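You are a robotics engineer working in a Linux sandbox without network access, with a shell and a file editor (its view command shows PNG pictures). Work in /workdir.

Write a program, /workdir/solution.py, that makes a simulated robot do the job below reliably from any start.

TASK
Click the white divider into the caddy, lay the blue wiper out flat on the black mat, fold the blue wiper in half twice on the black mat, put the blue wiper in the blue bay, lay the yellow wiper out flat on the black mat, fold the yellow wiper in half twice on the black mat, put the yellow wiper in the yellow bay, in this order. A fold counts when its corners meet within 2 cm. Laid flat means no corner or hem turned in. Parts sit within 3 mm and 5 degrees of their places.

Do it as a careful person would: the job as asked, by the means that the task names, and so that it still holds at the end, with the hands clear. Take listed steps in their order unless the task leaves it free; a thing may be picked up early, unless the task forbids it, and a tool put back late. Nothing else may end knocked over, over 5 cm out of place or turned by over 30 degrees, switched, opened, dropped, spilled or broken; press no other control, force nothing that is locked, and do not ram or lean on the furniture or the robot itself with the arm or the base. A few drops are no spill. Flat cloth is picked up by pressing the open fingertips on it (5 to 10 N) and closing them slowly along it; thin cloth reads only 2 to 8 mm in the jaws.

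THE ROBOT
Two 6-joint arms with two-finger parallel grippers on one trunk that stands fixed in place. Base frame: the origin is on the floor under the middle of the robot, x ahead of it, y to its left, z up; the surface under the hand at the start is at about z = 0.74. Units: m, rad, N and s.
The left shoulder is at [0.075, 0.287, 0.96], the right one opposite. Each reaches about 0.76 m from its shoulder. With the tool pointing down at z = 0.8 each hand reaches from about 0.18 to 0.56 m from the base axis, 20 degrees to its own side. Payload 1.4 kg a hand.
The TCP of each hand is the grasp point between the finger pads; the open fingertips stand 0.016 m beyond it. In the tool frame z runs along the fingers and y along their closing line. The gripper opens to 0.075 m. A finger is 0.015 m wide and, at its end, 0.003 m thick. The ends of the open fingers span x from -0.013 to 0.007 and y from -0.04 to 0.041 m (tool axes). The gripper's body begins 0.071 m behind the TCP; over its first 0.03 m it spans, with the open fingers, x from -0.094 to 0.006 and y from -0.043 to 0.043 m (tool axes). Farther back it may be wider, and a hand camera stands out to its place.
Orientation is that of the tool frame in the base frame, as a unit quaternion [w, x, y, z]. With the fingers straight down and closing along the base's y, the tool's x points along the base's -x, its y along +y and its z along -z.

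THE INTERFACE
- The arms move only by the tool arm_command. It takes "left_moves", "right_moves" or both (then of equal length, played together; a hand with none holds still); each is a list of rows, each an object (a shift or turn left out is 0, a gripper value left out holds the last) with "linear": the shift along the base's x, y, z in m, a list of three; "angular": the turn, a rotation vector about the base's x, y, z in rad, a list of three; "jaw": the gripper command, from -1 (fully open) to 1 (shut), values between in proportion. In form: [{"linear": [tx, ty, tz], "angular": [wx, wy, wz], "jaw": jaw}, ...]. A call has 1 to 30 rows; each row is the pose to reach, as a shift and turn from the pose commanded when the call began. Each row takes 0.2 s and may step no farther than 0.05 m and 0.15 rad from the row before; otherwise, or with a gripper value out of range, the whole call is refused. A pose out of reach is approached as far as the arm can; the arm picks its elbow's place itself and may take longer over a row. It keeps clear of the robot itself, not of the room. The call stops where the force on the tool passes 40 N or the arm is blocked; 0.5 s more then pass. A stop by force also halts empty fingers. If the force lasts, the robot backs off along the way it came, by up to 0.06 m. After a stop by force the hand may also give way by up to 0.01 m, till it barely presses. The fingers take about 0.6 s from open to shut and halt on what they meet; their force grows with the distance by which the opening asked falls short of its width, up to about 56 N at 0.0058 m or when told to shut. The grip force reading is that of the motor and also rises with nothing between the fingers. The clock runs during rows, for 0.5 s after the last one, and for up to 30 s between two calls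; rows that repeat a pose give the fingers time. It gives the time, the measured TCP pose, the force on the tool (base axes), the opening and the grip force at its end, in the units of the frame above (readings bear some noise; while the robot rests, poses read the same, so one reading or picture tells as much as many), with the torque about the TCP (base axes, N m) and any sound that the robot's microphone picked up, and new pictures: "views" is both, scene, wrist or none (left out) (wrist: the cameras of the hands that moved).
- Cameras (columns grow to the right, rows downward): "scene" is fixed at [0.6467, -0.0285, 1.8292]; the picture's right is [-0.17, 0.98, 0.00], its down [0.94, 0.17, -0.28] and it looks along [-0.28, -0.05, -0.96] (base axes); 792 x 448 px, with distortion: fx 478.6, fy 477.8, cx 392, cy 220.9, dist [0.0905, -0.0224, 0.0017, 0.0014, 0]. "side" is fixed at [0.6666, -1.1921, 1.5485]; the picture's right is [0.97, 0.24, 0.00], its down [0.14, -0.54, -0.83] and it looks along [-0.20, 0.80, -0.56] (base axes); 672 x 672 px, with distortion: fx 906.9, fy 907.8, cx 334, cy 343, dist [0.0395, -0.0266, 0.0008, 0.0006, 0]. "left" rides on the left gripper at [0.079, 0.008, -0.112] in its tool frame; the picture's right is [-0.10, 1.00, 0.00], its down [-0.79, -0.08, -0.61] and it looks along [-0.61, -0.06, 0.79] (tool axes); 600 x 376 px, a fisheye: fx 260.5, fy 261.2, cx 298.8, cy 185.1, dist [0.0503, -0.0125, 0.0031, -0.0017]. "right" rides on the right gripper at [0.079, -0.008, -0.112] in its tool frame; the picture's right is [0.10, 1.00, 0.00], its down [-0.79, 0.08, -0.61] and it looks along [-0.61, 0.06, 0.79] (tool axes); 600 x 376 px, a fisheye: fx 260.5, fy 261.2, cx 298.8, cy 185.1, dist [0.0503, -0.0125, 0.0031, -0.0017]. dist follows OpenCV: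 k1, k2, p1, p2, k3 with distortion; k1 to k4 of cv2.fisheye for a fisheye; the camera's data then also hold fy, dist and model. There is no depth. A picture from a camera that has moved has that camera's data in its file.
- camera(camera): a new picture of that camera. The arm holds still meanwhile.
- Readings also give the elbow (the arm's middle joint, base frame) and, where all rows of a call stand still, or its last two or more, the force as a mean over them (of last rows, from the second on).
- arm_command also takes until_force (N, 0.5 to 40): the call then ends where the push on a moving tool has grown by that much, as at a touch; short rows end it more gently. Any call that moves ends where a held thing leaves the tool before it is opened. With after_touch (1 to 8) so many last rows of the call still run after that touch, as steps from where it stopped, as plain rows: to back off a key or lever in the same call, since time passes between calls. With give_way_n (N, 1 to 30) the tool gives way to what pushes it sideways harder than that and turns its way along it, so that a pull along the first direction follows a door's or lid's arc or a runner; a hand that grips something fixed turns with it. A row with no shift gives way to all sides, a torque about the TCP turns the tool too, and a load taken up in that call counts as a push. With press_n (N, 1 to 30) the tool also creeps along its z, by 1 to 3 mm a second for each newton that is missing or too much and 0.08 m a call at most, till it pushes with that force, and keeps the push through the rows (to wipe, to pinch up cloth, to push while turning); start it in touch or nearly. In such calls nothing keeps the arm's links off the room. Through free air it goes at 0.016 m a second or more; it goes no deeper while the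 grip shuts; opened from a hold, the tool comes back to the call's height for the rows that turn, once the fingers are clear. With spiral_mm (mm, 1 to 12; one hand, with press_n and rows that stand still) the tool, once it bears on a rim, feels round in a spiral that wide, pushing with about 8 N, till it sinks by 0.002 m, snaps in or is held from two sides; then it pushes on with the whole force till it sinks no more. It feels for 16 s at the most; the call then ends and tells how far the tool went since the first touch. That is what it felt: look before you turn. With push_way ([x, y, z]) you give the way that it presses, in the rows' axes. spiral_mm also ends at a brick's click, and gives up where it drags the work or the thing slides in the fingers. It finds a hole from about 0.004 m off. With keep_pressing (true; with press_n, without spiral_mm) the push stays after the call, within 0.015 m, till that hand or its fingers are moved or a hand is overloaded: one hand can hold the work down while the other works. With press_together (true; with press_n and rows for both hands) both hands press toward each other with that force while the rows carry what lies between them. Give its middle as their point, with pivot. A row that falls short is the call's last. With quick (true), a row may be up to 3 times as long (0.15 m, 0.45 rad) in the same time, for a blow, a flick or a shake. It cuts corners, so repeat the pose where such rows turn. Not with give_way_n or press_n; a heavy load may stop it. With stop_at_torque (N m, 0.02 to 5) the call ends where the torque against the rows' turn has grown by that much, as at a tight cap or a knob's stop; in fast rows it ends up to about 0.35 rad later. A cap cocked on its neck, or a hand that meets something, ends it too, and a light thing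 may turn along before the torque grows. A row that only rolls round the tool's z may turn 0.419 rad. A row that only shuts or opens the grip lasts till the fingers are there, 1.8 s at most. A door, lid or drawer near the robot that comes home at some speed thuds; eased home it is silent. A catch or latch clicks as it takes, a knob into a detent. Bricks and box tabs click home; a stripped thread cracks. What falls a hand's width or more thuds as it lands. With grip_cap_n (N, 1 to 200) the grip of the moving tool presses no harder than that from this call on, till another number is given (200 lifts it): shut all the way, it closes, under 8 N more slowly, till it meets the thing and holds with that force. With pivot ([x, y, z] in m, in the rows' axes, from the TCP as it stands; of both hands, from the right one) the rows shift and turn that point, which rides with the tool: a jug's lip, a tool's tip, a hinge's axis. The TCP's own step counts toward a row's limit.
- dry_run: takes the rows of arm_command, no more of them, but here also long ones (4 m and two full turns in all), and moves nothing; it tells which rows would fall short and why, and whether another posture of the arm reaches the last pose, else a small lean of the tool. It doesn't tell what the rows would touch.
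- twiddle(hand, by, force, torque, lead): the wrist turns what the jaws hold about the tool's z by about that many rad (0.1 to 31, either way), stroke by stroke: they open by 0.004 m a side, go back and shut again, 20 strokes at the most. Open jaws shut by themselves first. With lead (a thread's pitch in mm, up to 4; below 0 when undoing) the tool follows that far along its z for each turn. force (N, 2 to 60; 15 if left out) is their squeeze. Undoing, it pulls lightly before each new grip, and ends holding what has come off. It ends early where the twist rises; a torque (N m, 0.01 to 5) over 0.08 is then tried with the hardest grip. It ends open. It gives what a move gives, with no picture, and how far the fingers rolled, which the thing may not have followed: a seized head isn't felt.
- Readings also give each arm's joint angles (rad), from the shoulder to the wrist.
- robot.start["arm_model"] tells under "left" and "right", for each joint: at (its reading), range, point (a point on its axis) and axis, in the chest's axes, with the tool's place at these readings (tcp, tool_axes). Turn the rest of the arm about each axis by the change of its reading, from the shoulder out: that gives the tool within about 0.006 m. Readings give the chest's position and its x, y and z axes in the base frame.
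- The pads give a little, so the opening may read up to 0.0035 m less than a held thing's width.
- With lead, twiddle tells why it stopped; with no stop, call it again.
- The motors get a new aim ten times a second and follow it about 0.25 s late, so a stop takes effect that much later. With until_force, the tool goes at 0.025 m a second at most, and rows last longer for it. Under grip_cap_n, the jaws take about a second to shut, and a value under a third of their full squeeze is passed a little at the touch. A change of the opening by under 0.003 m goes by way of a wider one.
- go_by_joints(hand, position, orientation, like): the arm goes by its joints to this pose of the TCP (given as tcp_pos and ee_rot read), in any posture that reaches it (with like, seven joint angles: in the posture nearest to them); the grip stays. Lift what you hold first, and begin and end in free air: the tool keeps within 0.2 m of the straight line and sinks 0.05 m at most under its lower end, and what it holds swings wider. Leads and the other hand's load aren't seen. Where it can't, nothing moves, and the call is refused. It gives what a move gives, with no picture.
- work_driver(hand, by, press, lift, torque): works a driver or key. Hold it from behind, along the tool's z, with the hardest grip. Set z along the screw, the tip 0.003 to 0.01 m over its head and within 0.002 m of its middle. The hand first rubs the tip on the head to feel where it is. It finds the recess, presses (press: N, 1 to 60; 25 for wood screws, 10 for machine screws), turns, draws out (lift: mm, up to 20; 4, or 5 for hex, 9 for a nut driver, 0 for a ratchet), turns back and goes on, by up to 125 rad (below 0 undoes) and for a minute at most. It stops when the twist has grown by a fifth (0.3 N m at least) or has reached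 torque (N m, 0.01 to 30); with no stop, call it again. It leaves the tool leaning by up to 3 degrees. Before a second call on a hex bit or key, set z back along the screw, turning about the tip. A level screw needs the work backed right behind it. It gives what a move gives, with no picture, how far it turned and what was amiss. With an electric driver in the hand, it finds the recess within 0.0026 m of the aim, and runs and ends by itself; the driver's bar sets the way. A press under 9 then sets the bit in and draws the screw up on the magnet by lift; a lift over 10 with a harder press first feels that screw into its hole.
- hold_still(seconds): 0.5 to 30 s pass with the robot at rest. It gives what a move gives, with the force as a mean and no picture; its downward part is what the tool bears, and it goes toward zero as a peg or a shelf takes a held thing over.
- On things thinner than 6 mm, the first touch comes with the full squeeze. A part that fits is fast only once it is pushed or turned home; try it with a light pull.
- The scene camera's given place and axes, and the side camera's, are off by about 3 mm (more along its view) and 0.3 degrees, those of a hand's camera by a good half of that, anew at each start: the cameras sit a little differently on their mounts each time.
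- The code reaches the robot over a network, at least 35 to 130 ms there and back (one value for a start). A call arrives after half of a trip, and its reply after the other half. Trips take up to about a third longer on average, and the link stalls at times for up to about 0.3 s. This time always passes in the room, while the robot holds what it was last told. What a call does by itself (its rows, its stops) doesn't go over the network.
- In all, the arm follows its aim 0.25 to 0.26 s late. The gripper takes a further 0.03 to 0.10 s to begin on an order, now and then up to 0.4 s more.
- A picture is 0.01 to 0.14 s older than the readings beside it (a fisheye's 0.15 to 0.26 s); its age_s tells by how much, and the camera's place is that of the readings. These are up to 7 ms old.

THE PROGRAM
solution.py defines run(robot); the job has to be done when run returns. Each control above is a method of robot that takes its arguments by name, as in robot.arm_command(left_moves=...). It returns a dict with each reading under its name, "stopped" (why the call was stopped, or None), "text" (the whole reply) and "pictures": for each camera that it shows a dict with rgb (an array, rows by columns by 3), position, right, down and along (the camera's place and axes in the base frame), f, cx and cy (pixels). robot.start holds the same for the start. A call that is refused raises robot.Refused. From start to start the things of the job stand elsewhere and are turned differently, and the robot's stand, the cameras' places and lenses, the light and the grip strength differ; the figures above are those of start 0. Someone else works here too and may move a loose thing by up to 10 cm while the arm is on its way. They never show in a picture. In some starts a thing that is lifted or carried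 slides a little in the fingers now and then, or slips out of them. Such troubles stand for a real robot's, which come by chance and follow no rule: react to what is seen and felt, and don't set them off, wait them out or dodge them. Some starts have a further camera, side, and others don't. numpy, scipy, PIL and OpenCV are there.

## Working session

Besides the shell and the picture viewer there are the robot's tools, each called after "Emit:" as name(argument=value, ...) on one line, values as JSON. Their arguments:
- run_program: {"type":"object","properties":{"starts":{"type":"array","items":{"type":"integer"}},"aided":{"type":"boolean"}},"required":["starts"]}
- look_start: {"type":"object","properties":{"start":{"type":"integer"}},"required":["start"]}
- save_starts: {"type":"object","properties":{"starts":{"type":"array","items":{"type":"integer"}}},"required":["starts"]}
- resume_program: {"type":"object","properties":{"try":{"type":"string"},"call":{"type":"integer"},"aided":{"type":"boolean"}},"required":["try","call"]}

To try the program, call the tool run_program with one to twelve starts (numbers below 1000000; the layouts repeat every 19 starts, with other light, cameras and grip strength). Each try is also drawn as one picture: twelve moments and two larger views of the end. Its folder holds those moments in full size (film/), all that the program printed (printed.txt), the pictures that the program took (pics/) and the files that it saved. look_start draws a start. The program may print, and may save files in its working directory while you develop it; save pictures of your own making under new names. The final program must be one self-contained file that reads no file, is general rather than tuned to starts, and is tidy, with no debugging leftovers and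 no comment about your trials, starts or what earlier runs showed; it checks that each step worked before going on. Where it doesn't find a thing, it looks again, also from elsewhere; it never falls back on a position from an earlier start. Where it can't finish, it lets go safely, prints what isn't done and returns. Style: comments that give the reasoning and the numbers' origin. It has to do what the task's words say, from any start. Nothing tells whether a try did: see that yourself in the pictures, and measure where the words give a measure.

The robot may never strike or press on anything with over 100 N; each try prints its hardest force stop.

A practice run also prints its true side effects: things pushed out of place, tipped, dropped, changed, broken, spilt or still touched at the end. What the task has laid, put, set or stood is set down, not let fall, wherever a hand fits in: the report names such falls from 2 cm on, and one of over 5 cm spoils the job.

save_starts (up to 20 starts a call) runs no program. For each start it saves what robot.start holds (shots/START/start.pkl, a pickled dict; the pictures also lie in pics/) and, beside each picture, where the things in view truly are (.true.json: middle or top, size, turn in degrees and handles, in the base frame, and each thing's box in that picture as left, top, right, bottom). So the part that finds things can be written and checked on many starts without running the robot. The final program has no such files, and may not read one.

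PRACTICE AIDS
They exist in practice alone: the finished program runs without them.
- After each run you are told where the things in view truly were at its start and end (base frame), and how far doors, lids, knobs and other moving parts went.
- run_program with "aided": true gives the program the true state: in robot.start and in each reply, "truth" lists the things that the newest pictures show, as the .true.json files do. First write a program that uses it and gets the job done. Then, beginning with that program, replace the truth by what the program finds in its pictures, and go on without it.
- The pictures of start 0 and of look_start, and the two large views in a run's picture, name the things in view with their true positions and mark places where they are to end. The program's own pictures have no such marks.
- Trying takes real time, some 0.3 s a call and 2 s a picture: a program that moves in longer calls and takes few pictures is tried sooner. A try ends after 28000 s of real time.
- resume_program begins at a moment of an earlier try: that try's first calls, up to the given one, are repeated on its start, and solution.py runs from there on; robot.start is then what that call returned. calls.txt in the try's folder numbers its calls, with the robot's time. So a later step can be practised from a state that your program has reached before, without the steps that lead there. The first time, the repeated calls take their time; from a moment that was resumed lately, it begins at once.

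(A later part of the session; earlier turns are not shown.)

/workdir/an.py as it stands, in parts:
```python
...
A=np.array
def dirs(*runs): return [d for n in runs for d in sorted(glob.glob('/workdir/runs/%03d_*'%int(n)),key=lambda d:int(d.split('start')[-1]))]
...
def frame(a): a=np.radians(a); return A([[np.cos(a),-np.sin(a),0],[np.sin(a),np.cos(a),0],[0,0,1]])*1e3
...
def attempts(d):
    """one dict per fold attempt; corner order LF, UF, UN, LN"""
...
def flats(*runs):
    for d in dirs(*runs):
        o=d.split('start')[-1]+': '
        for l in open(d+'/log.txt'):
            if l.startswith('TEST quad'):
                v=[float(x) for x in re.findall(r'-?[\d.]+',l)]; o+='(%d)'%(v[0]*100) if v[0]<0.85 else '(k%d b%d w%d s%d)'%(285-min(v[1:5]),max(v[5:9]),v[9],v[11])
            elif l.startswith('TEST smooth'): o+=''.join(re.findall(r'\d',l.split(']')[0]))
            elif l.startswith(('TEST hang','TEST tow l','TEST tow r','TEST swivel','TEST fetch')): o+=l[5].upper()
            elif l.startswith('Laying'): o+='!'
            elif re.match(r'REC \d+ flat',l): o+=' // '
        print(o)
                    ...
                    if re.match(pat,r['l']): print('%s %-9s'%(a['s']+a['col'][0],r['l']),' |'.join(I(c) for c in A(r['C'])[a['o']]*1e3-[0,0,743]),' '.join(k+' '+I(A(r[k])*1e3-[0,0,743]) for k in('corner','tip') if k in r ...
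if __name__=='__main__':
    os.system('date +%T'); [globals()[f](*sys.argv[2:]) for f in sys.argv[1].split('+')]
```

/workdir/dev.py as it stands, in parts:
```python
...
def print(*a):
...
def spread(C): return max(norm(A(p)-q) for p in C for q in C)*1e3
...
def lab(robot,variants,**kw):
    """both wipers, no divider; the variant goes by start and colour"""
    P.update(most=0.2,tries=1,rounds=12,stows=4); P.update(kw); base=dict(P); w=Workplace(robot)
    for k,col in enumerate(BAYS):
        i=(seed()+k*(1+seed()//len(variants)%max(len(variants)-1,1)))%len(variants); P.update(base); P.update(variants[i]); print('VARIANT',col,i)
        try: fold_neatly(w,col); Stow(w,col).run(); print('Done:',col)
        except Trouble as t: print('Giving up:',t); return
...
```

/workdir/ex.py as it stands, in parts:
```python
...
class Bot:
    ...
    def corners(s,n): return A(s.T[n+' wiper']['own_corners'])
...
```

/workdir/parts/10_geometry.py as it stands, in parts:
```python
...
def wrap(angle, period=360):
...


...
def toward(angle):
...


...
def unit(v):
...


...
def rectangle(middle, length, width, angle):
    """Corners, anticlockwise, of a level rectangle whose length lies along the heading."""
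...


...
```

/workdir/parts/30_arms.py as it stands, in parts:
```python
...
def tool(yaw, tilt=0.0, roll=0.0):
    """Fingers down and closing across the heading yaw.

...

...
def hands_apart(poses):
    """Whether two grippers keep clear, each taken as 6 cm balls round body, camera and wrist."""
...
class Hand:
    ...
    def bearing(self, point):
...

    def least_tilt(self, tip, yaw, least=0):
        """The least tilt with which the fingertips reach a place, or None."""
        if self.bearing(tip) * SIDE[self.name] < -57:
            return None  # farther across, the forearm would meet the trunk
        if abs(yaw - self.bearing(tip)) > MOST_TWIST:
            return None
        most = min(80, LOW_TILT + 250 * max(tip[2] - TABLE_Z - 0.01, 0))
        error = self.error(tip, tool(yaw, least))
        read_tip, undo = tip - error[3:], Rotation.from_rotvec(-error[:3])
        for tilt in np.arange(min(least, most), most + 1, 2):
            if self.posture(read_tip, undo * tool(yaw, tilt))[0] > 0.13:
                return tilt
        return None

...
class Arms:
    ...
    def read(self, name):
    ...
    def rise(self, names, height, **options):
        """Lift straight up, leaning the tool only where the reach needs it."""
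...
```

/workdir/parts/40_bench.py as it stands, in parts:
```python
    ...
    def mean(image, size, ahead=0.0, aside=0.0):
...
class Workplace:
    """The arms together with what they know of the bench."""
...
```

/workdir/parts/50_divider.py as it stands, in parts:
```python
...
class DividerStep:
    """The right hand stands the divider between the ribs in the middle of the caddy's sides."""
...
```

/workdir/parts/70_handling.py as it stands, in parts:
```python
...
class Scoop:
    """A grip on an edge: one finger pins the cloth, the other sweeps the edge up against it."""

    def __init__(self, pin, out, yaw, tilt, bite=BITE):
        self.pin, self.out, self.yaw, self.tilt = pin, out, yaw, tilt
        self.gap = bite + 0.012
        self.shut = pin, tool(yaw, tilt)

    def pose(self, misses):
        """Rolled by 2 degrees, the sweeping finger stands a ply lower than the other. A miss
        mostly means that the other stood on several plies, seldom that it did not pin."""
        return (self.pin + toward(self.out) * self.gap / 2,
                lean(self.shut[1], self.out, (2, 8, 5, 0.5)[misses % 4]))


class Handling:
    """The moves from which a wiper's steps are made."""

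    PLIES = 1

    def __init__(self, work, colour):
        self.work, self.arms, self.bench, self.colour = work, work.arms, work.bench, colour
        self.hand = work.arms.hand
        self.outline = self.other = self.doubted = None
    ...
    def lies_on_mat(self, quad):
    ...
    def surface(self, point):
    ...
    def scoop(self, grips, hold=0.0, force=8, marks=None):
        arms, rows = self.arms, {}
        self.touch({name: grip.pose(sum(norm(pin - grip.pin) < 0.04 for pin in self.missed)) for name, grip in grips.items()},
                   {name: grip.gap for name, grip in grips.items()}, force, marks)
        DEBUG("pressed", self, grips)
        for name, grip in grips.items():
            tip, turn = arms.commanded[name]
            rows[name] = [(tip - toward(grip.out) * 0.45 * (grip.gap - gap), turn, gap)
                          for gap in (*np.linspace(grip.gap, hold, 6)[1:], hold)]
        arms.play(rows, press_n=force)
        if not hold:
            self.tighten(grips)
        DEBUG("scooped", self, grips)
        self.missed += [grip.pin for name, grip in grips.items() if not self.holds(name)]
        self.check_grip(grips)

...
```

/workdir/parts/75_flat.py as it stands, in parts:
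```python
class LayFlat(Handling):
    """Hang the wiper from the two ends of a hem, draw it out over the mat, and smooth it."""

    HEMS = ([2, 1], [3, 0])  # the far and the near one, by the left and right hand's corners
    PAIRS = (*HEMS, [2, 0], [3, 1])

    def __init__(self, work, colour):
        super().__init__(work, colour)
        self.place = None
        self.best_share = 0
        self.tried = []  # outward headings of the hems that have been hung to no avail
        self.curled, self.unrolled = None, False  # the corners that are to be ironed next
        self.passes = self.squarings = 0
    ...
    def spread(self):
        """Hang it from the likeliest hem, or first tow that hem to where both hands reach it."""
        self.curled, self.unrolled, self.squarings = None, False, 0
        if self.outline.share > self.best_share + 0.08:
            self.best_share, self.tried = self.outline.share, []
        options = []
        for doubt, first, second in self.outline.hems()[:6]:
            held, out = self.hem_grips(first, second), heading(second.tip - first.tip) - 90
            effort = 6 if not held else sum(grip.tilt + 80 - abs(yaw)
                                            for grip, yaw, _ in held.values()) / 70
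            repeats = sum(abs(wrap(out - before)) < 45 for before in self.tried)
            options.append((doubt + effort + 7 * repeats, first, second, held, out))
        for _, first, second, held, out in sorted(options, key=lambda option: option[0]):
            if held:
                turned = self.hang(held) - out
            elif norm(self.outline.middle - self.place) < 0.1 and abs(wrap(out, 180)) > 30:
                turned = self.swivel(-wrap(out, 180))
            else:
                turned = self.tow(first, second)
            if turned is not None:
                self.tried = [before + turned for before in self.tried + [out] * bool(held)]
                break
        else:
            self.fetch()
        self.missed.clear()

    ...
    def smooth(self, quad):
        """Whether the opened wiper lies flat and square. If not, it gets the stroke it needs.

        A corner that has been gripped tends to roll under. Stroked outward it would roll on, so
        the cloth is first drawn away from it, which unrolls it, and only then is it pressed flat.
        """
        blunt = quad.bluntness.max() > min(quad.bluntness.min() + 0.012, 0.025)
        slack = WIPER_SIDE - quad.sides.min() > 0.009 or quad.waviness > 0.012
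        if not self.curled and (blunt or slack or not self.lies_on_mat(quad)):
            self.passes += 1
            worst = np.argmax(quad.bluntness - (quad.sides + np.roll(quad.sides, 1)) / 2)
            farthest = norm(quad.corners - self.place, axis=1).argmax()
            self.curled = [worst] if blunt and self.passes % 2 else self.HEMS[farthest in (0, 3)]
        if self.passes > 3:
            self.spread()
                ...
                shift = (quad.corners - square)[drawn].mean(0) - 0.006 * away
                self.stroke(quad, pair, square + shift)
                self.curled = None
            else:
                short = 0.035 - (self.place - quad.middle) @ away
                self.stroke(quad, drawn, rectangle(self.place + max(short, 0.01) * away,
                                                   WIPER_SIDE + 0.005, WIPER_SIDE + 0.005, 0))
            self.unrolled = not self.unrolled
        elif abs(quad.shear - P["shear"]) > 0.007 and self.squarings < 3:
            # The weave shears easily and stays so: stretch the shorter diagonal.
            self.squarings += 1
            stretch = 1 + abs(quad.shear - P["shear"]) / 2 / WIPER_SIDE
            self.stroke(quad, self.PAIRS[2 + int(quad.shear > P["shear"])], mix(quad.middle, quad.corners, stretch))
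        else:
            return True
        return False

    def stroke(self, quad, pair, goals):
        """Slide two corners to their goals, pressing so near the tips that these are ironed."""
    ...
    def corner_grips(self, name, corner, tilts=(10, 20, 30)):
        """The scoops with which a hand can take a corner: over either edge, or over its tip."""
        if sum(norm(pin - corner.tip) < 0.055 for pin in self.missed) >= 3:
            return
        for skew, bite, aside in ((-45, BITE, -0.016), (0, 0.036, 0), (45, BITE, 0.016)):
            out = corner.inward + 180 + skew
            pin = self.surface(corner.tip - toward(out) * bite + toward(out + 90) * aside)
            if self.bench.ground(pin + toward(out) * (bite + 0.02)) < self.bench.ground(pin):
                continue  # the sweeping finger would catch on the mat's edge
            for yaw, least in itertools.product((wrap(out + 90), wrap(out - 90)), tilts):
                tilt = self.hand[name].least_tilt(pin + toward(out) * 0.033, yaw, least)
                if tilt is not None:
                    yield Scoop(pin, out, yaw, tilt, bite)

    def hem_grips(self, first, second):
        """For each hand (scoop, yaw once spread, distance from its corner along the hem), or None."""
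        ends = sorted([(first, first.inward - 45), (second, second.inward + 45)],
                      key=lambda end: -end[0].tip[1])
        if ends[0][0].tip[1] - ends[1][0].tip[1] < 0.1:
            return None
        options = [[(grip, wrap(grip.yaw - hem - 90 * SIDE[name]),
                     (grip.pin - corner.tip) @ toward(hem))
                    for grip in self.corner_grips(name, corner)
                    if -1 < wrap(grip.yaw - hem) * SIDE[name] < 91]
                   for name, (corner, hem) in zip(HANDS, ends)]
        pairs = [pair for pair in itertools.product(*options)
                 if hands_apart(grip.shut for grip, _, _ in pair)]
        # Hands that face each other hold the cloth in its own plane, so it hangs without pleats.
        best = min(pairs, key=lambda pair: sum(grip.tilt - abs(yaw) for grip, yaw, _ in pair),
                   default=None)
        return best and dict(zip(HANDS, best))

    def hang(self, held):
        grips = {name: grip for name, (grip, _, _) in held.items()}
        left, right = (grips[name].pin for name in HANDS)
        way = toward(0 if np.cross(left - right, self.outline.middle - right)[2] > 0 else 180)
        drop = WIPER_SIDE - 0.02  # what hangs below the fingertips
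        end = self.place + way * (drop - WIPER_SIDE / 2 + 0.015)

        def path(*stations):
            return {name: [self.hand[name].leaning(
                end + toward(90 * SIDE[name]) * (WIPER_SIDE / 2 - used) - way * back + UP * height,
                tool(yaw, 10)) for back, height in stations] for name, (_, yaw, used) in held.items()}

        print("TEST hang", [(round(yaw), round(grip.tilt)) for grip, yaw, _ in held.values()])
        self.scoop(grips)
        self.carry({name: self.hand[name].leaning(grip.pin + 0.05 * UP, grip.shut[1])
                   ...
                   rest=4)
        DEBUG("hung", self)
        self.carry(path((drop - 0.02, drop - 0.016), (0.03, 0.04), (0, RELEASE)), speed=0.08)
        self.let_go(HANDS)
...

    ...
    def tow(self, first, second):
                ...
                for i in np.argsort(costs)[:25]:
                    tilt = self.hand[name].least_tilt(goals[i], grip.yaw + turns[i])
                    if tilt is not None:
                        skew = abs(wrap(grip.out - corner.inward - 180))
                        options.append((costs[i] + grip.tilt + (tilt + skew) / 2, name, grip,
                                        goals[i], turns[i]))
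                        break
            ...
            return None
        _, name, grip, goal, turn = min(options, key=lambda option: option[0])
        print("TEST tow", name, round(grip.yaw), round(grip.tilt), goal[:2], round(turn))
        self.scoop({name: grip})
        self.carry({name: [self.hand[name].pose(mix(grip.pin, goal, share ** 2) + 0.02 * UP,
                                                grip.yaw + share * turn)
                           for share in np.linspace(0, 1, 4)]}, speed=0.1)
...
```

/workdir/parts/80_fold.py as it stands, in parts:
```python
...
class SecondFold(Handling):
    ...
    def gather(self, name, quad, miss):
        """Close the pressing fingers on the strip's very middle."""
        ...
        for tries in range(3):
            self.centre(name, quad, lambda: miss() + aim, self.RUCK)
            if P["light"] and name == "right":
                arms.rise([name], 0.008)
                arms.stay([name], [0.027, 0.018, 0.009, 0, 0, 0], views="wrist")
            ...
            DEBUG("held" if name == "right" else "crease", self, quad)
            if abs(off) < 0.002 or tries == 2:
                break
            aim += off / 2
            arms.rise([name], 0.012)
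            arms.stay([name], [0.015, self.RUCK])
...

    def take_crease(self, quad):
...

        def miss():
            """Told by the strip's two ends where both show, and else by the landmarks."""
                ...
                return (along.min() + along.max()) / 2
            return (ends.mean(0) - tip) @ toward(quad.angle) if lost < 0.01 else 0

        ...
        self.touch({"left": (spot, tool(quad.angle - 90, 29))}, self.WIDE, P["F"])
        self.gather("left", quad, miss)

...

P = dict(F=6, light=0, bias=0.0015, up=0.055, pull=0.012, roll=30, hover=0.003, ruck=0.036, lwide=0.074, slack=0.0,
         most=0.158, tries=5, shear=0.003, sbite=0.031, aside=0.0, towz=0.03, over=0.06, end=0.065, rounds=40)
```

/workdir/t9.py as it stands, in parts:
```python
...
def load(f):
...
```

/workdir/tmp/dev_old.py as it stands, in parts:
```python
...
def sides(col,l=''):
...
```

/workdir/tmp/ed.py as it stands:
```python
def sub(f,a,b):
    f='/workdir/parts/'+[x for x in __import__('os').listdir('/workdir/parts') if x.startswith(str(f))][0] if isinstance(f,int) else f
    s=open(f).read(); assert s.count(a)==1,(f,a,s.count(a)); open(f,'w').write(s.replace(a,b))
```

View /workdir/tmp/a.png

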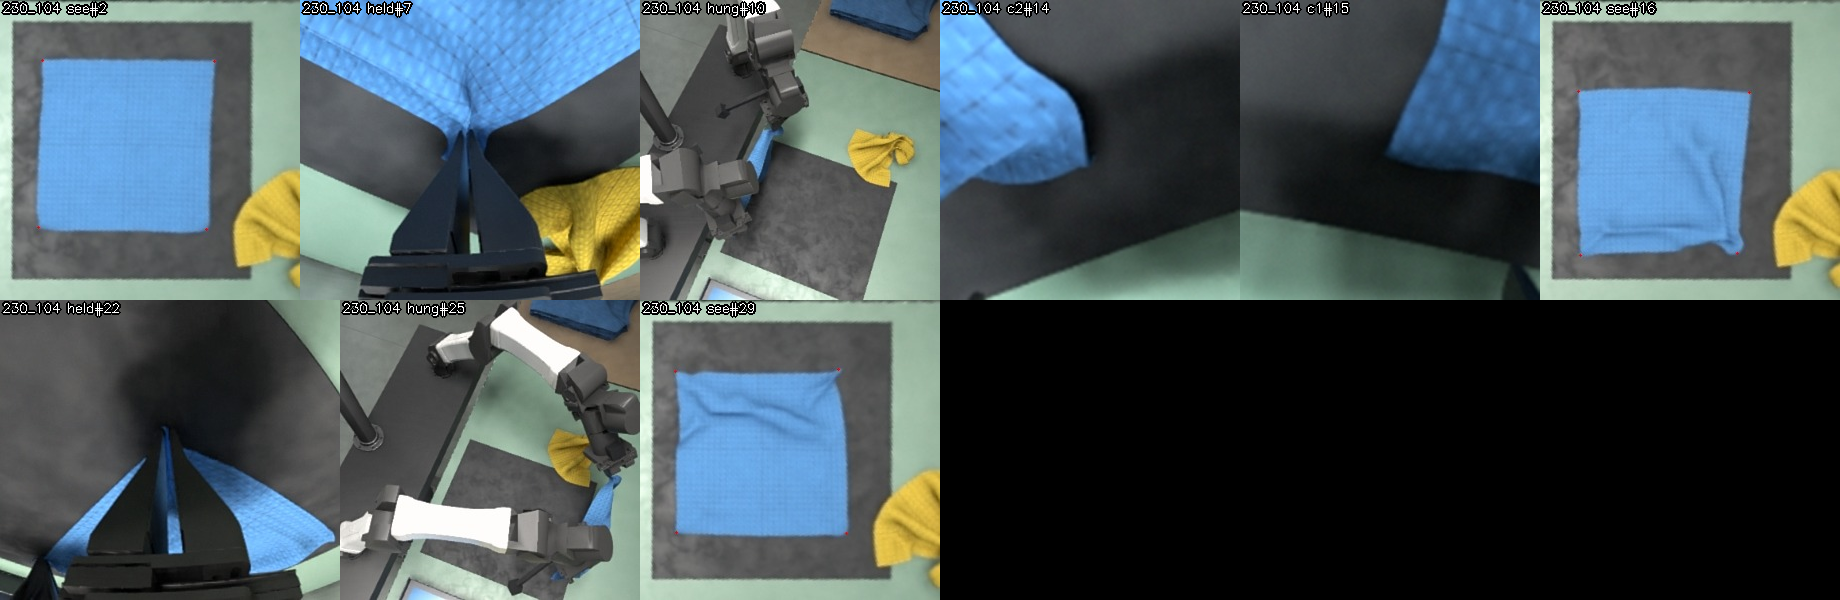

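```bash
cd /workdir; cat >> an.py <<'E'
E
python3 - <<'E'
s=open('an.py').read()
s=s.replace("if __name__","""def gees(*runs):
    print('per right look: gap z: m far,near e')
    for d in dirs(*runs):
        for a in attempts(d):
            if 'taut_r' not in a: continue
            s=a['strip']; B=frame(s['angle']); S0=A(s['C'])[a['O']]@B; V=re.search('VARIANT '+a['col']+' (.)',open(d+'/log.txt').read()); o=(V[1] if V else '')+' '+a['s']+a['col'][0]
            for r in a['all']:
                if r['l'] in('tips_r','taut_r'): S=A(r['C'])[a['O']]@B; t=A(r['tip'])@B; D=S-S0; o+=' |%d z%d: %d,%d e%d'%(r['gap'][1]*1e3,t[2]-743,(D[0]-D[1])[0],(D[2]-D[3])[0],2*(t[0]-S[:,0].mean()))
            print(o)
if __name__""")
open('an.py','w').write(s)
E
python3 an.py gees 223; python3 an.py show 223 124b,128y,134b,135b,125y 'tips_r|taut_r|fold2' 130
```

```text
02:58:27
per right look: gap z: m far,near e
0 124b |73 z55: 0,-1 e13 |73 z5: 0,-1 e2 |39 z5: 2,-2 e0 |4 z5: 11,-3 e-4 |35 z5: 9,-3 e-3 |35 z5: 9,-3 e11 |9 z5: 12,0 e12 |8 z5: 12,-1 e11
1 125b |74 z56: 0,1 e2 |74 z10: 0,0 e-4 |74 z10: 0,0 e0 |34 z11: 2,0 e-3 |36 z11: 2,0 e0 |8 z13: 8,3 e-6 |36 z11: 8,3 e-5 |36 z10: 8,3 e12 |3 z15: 11,3 e0 |36 z17: 9,3 e0 |36 z13: 9,3 e17 |3 z17: 7,2 e0 |3 z17: 10,3 e-2
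3 125y |73 z55: 1,0 e-3 |73 z10: 0,-2 e0 |34 z10: 0,-3 e1 |35 z11: 0,-3 e1 |4 z11: 3,-4 e-1 |36 z13: 3,-4 e0 |36 z11: 3,-4 e5 |4 z16: 3,-2 e0 |4 z16: 3,-3 e-1
0 128b |74 z53: 0,1 e-2 |74 z4: 0,1 e4 |35 z4: 3,0 e3 |4 z4: 9,0 e-2 |36 z4: 9,1 e-4 |36 z4: 9,1 e11 |7 z3: 11,0 e11 |7 z3: 12,0 e11
3 128y |73 z56: 0,-1 e3 |73 z3: 1,0 e-2 |73 z3: 1,0 e3 |36 z4: 4,0 e0 |35 z4: 4,0 e6 |4 z4: 9,9 e2 |35 z6: 12,8 e-3 |35 z4: 12,8 e15 |4 z9: 15,11 e9 |4 z9: 15,11 e9
1 129b |73 z53: 0,0 e-2 |73 z3: 0,1 e-6 |73 z3: 0,1 e-3 |35 z3: 2,1 e-3 |35 z3: 2,1 e0 |7 z4: 11,1 e-1 |36 z3: 11,1 e-2 |36 z3: 11,1 e10 |3 z4: 14,2 e2 |35 z5: 11,1 e4 |35 z3: 11,2 e13 |4 z7: 11,2 e4 |4 z7: 13,2 e2
0 129y |73 z54: -1,0 e-5 |73 z3: 0,0 e1 |35 z3: 3,0 e0 |35 z3: 2,0 e3 |3 z3: 8,0 e-3 |35 z3: 8,1 e-4 |35 z3: 7,1 e10 |8 z3: 10,0 e8 |8 z3: 11,0 e9
2 134b |73 z51: 0,0 e-16 |73 z9: 1,1 e1 |73 z9: 1,0 e4 |34 z7: 2,0 e1 |3 z7: 0,2 e1 |3 z7: 0,2 e1
3 134y |74 z55: 1,0 e-9 |74 z7: 1,0 e3 |33 z2: 4,1 e6 |35 z2: 4,0 e3 |7 z6: 5,8 e10 |36 z7: 5,7 e10 |36 z7: 5,7 e-4 |3 z8: 6,7 e0 |3 z8: 6,8 e0
3 135b |73 z55: 0,-1 e3 |73 z4: 0,0 e-5 |73 z4: 0,0 e0 |35 z4: 2,1 e-2 |38 z4: 2,0 e-1 |35 z4: 1,0 e1 |3 z5: 8,1 e-9 |36 z6: 10,1 e-10 |36 z4: 10,0 e17 |3 z8: 9,0 e-10 |35 z11: 9,1 e-12 |35 z7: 9,0 e23 |7 z15: 5,1 e-4 |7 z15: 6,0 e-2
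02:58:27
```

View /workdir/tmp/a.png

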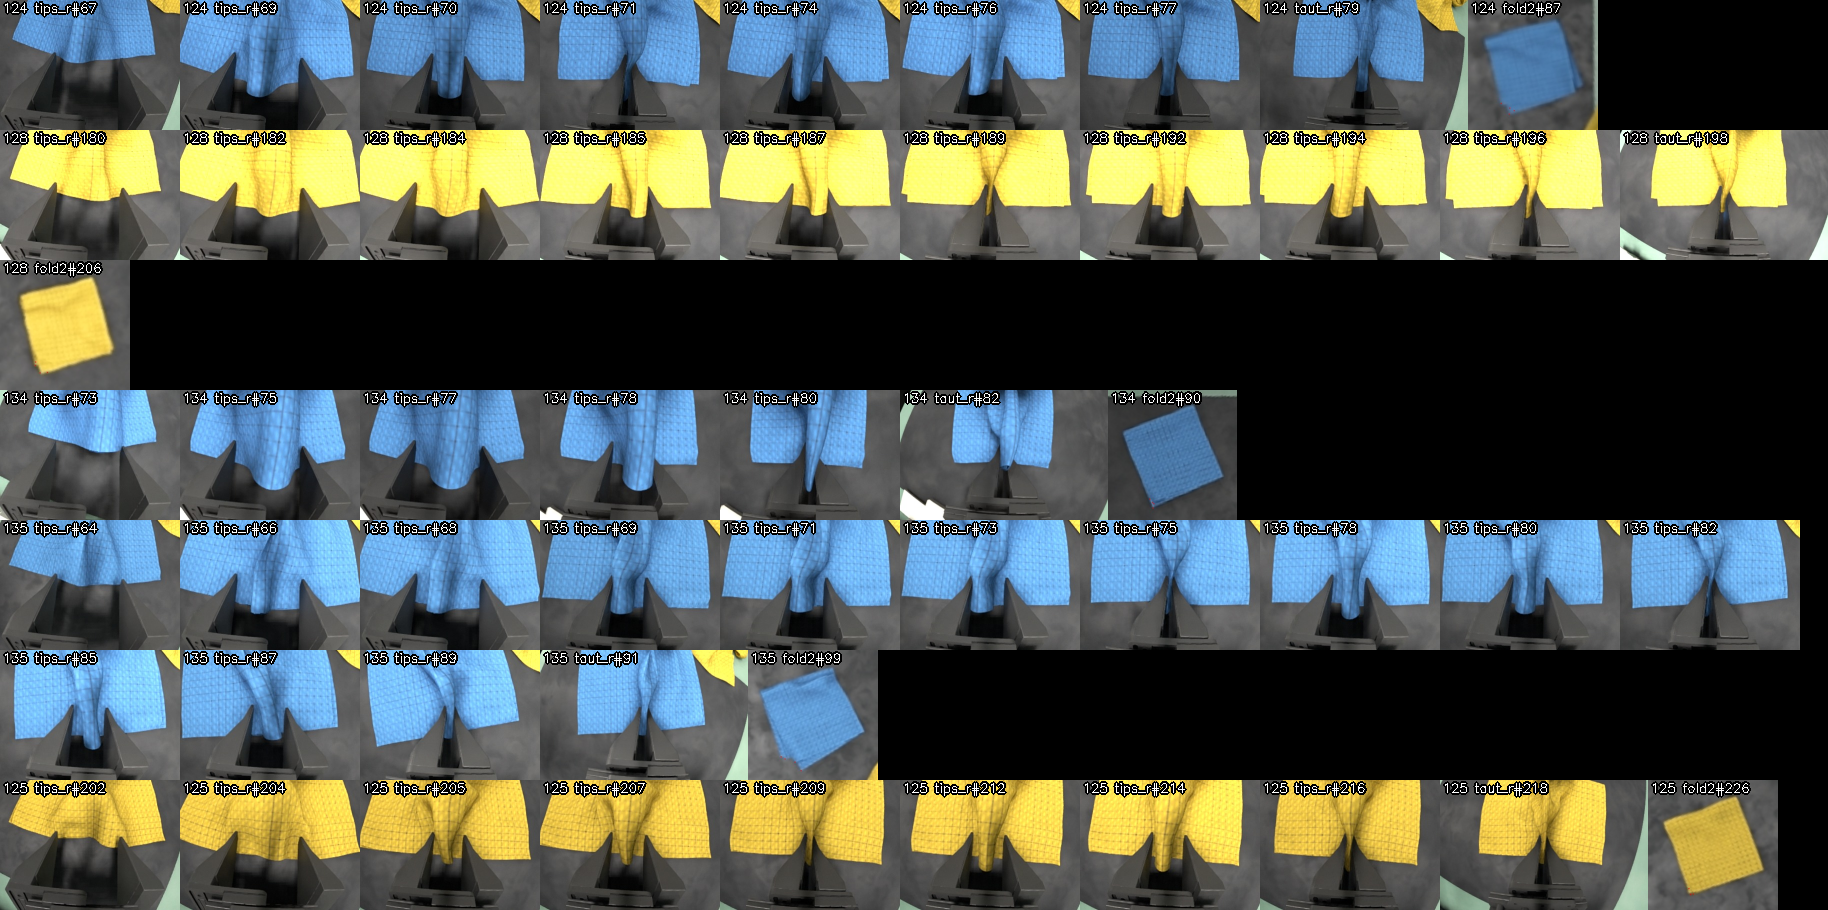

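```bash
cd /workdir/tmp; mkdir -p parts_0300; cp ../parts/* parts_0300/; cat > e3.py <<'E'
from ed import sub
sub(70,'''class Handling:''','''class Nip:
    """A pinch whose crease runs into a corner's tip. One across the tip would leave a dog-ear."""

    DEPTH = 0.034  # so far from the tip, both fingers land on the cloth

    def __init__(self, pin, yaw, tilt):
        self.pin, self.yaw, self.tilt = pin, yaw, tilt
        self.gap, self.sweep, self.shut = PINCH, np.zeros(3), (pin, tool(yaw, tilt))

    def pose(self, misses):
        return self.shut

    def taken(self, tip, hem):
        """How much of a hem lies between its corner and the fingertips."""
        return (self.DEPTH + self.gap / 2) / 2 ** 0.5 - 0.005


class Handling:''')
sub(70,'''        self.gap = bite + 0.012
''','''        self.gap, self.sweep = bite + 0.012, -0.45 * toward(out)
''')
sub(70,'''(2, 8, 5, 0.5)[misses % 4]))
''','''(2, 8, 5, 0.5)[misses % 4]))

    def taken(self, tip, hem):
        return (self.pin - tip) @ toward(hem)
''')
sub(70,'''tip - toward(grip.out) * 0.45 * (grip.gap - gap)''','''tip + grip.sweep * (grip.gap - gap)''')
s=open('/workdir/parts/75_flat.py').read()
i=s.index('        blunt = quad.bluntness.max() >'); j=s.index('        elif abs(quad.shear')
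s=s[:i]+'''        blunt = quad.bluntness.max() > min(quad.bluntness.min() + 0.012, 0.025) + 0.003 * self.passes
        slack = max(WIPER_SIDE - quad.sides.min(), quad.waviness - 0.003) > 0.009 + 0.002 * self.passes
        if self.passes and self.unrolled and not slack:
            self.curled, self.unrolled = None, False
        if not self.curled and (blunt or slack or not self.lies_on_mat(quad)):
            self.passes += 1
            worst = np.argmax(quad.bluntness if blunt else norm(quad.corners - self.place, axis=1))
            self.curled = self.HEMS[worst in (0, 3)]
        if self.passes > 4:
            self.spread()
        elif self.curled:
            drawn = self.HEMS[1 - self.HEMS.index(self.curled)]
            away = unit(quad.middle - quad.corners[self.curled].mean(0))
            if self.unrolled:
                square = rectangle(quad.middle, WIPER_SIDE, WIPER_SIDE, quad.angle)
                shift = (quad.corners - square)[drawn].mean(0) - 0.006 * away
                self.stroke(quad, self.curled, square + shift)
                self.curled = None
            else:
                short = 0.035 - (self.place - quad.middle) @ away
                self.stroke(quad, drawn, rectangle(self.place + max(short, 0.01) * away,
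                                                   WIPER_SIDE + 0.005, WIPER_SIDE + 0.005, 0))
            self.unrolled = not self.unrolled
'''+s[j:]
s=s.replace("    PAIRS = (*HEMS, [2, 0], [3, 1])","    DIAGONALS = ([2, 0], [3, 1])").replace('self.PAIRS[2 + int(quad.shear > P["shear"])]','self.DIAGONALS[int(quad.shear > P["shear"])]')
open('/workdir/parts/75_flat.py','w').write(s)
sub(75,'''        if sum(norm(pin - corner.tip) < 0.055 for pin in self.missed) >= 3:
            return
''','''        misses = sum(norm(pin - corner.tip) < 0.055 for pin in self.missed)
        if misses >= 4:
            return
        pin = self.surface(corner.tip + Nip.DEPTH * toward(corner.inward))
        for yaw, least in itertools.product((wrap(corner.inward), wrap(corner.inward + 180)), tilts):
            tilt = self.hand[name].least_tilt(pin, yaw, least)
            if tilt is not None and misses % 2 == 0:
                yield Nip(pin, yaw, tilt)
''')
sub(75,'''                     (grip.pin - corner.tip) @ toward(hem))''','''                     grip.taken(corner.tip, hem))''')
sub(75,'''* SIDE[name] < 91]''','''* SIDE[name] < (136 if isinstance(grip, Nip) else 91)]''')
sub(75,'''sum(grip.tilt - abs(yaw) for grip, yaw, _ in pair)''','''sum(grip.tilt + grip.COST - abs(yaw) for grip, yaw, _ in pair)''')
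sub(75,'''sum(grip.tilt + 80 - abs(yaw)''','''sum(grip.tilt + grip.COST + 35 - abs(yaw)''')
sub(75,'''                        skew = abs(wrap(grip.out - corner.inward - 180))
                        options.append((costs[i] + grip.tilt + (tilt + skew) / 2, name, grip,''','''                        options.append((costs[i] + grip.tilt + grip.COST + tilt / 2, name, grip,''')
sub(75,'''[(round(yaw), round(grip.tilt)) for''','''[(type(grip).__name__, round(yaw), round(grip.tilt)) for''')
sub(75,'''print("TEST tow", name, ''','''print("TEST tow", name, type(grip).__name__, ''')
sub(75,'''(0.03, 0.04), (0, RELEASE)), speed''','''(0.03, 0.04), (0, RELEASE - 0.01)), speed''')
sub(70,'''    DEPTH = 0.034 ''','''    COST = 0
    DEPTH = 0.034 ''')
sub(70,'''sweeps the edge up against it."""
''','''sweeps the edge up against it."""

    COST = 100  # in degrees of tilt: it may leave a dog-ear, so it is the second choice
''')
sub(80,'''                arms.rise([name], 0.008)''','''                arms.rise([name], P["light"])''')
sub(80,'''            if abs(off) < 0.002 or tries == 2:''','''            if abs(off) < 0.0025 or tries == 2:''')
sub(80,'''            aim += off / 2
''','')
sub(80,'''        aim = 0
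''','')
sub(80,'''lambda: miss() + aim,''','''miss,''')
sub(80,'''self.gather("left", quad, miss)''','''self.gather("left", quad, lambda: miss() + P["lbias"])''')
sub(80,'''if lost < 0.01 else 0''','''if lost < 0.01 else -P["lbias"]''')
sub(80,'''F=6, light=0, bias=0.0015, up=0.055''','''F=4, light=0.008, bias=0.0035, lbias=0.002, up=0.075''')
sub('/workdir/dev.py',"base=dict(P); w=Workplace(robot)","base=dict(P); w=Workplace(robot); DividerStep(w).run()")
sub('/workdir/an.py',"o+=l[5].upper()","o+=l[5].upper()+''.join(x[0].lower() for x in re.findall('Nip|Scoop',l))")
E
python3 e3.py; cd ..; cat > solution.py <<'E'
import sys; sys.path.insert(0,'/workdir')
from dev import *
@guard
def run(robot):
    lab(robot,[dict(),dict(up=0.09),dict(light=0.018),dict(up=0.09,light=0)],rounds=14)
E
cat > tmp/plan_test.py <<'E'
import sys; sys.path.insert(0,'/workdir')
import dev
from dev import *
dev.print=lambda *a: builtins.print(*a) if str(a[0]).startswith(('TEST hang','TEST tow','TEST sw','TEST fe')) else None
class Stop(Exception): pass
class R:
    Refused=Stop
    def __init__(s,n): s.start=pickle.load(open('/workdir/shots/%d/start.pkl'%n,'rb')); s.pics=dict(s.start['pictures']); s.n=0
    def camera(s,camera): return dict(pictures=dict(s.pics))
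    def arm_command(s,**k): raise Stop
Workplace.park=lambda *a,**k:None; Handling.see=dev_see
for n in range(19):
    w=Workplace(R(n))
    for col in BAYS:
        try: LayFlat(w,col).run()
        except Stop: pass
E
cd tmp; python3 plan_test.py 2>&1 | paste - - | cut -c1-150
```

```text
TEST tow left Scoop -76 10 [ 0.465 -0.19 ] 38	TEST tow left Nip -20 10 [ 0.315 -0.09 ] 65
TEST tow left Scoop -66 10 [ 0.505 -0.145] 32	TEST tow left Nip -34 34 [ 0.415 -0.175] -72
TEST hang [('Scoop', -90, 30), ('Scoop', 90, 10)]	TEST tow left Nip -38 22 [ 0.405 -0.18 ] -66
TEST hang [('Scoop', -90, 30), ('Scoop', 90, 10)]	TEST tow left Nip -17 20 [ 0.435 -0.2  ] -70
TEST hang [('Scoop', -90, 30), ('Scoop', 90, 30)]	TEST tow left Nip -47 22 [ 0.41 -0.2 ] -52
TEST tow left Scoop -83 10 [ 0.465 -0.19 ] 15	TEST tow left Nip -17 18 [ 0.435 -0.18 ] -76
TEST tow left Nip 38 10 [ 0.495 -0.06 ] -124	TEST tow left Nip -11 10 [ 0.525 -0.09 ] -74
TEST tow left Nip -6 10 [ 0.41 -0.09] 40	TEST tow left Nip -38 28 [ 0.44 -0.18] -56
TEST tow left Scoop -77 10 [ 0.495 -0.155] 40	TEST tow left Nip -27 22 [ 0.435 -0.18 ] -66
TEST tow left Nip -41 10 [ 0.465 -0.15 ] 7	TEST tow left Nip -41 16 [ 0.435 -0.18 ] -54
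TEST tow left Scoop -107 10 [ 0.405 -0.21 ] 55	TEST tow left Nip -37 18 [ 0.405 -0.2  ] -59
TEST tow left Nip -13 10 [ 0.465 -0.17 ] -54	TEST tow left Nip -14 10 [ 0.375 -0.14 ] -74
TEST hang [('Scoop', -90, 30), ('Scoop', 90, 30)]	TEST tow left Nip -22 10 [ 0.325 -0.08 ] 67
TEST hang [('Scoop', -90, 20), ('Scoop', 90, 10)]	TEST tow right Scoop 13 36 [ 0.375 -0.23 ] 86
TEST tow left Nip 24 10 [ 0.405 -0.075] 23	TEST tow left Nip -21 10 [ 0.315 -0.075] 65
TEST tow left Nip 23 10 [ 0.405 -0.06 ] 33	TEST tow left Nip -23 10 [ 0.315 -0.03 ] 74
TEST tow left Scoop -65 10 [ 0.515 -0.135] 32	TEST tow left Scoop -70 10 [ 0.395 -0.135] 86
TEST hang [('Scoop', -90, 20), ('Scoop', 90, 30)]	TEST tow left Nip -3 20 [ 0.435 -0.18 ] -83
TEST tow left Nip 45 10 [ 0.425 -0.075] 7	TEST tow left Nip -30 30 [ 0.455 -0.135] -70
```

```bash
cd /workdir/tmp; cat > e4.py <<'E'
from ed import sub
sub(75,'''                    tilt = self.hand[name].least_tilt(goals[i], grip.yaw + turns[i])
''','''                    yaw = self.hand[name].nearest_yaw(goals[i], grip.yaw + turns[i])
                    tilt = self.hand[name].least_tilt(goals[i], yaw)
''')
sub(75,'''                                        goals[i], turns[i]))''','''                                        goals[i], yaw, turns[i]))''')
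sub(75,'''_, name, grip, goal, turn = min''','''_, name, grip, goal, yaw, turn = min''')
sub(75,'''grip.yaw + share * turn)''','''mix(grip.yaw, yaw, share))''')
sub(30,'''    def least_tilt(''','''    def nearest_yaw(self, tip, yaw):
        """The yaw nearest to this one at which leaning the tool still adds to the reach."""
        return np.clip(yaw, self.bearing(tip) - 60, self.bearing(tip) + 60)

    def least_tilt(''')
sub(75,'''        pairs = [pair for pair in itertools.product(*options)
                 if hands_apart(grip.shut for grip, _, _ in pair)]''','''        to_tow = norm(self.outline.middle - self.place) > 0.15  # that beats scooping it here
        pairs = [pair for pair in itertools.product(*options)
                 if hands_apart(grip.shut for grip, _, _ in pair)
                 and not (to_tow and any(grip.COST for grip, _, _ in pair))]''')
E
python3 e4.py; python3 plan_test.py 2>&1 | cut -c6-32 | paste - - - - - -
```

```text
tow left Nip 14 10 [ 0.405 	tow left Nip -20 10 [ 0.375	tow left Nip 24 10 [ 0.445 	tow left Nip -34 34 [ 0.415	hang [('Nip', -45, 10), ('N	tow left Nip -38 22 [ 0.405
hang [('Nip', -45, 10), ('N	tow left Nip -17 20 [ 0.435	hang [('Nip', -45, 10), ('N	tow left Nip -47 22 [ 0.41 	tow left Nip 52 10 [ 0.405 	tow left Nip -17 18 [ 0.435
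tow left Nip 38 10 [ 0.495 	tow left Nip -11 10 [ 0.525	tow left Nip -6 10 [ 0.44 -	tow left Nip -38 28 [ 0.44 	tow left Nip 13 10 [ 0.435 	tow left Nip -27 22 [ 0.435
tow left Nip -41 10 [ 0.465	tow left Nip -41 16 [ 0.435	tow left Scoop -107 10 [ 0.	tow left Nip -37 18 [ 0.405	tow left Nip -13 10 [ 0.465	tow left Nip -14 10 [ 0.375
hang [('Nip', -45, 10), ('N	tow left Nip -22 10 [ 0.385	tow right Nip 34 10 [ 0.465	tow left Nip -32 10 [ 0.375	tow left Nip 24 10 [ 0.435 	tow left Nip -21 10 [ 0.375
tow left Nip 23 10 [ 0.465 	tow left Nip -23 10 [ 0.405	tow left Nip 25 10 [ 0.455 	tow left Nip -25 10 [ 0.425	tow left Nip 18 10 [ 0.405 	tow left Nip 6 10 [ 0.375 -
tow left Nip 45 10 [ 0.425 	tow left Nip 4 10 [ 0.425 -				
```

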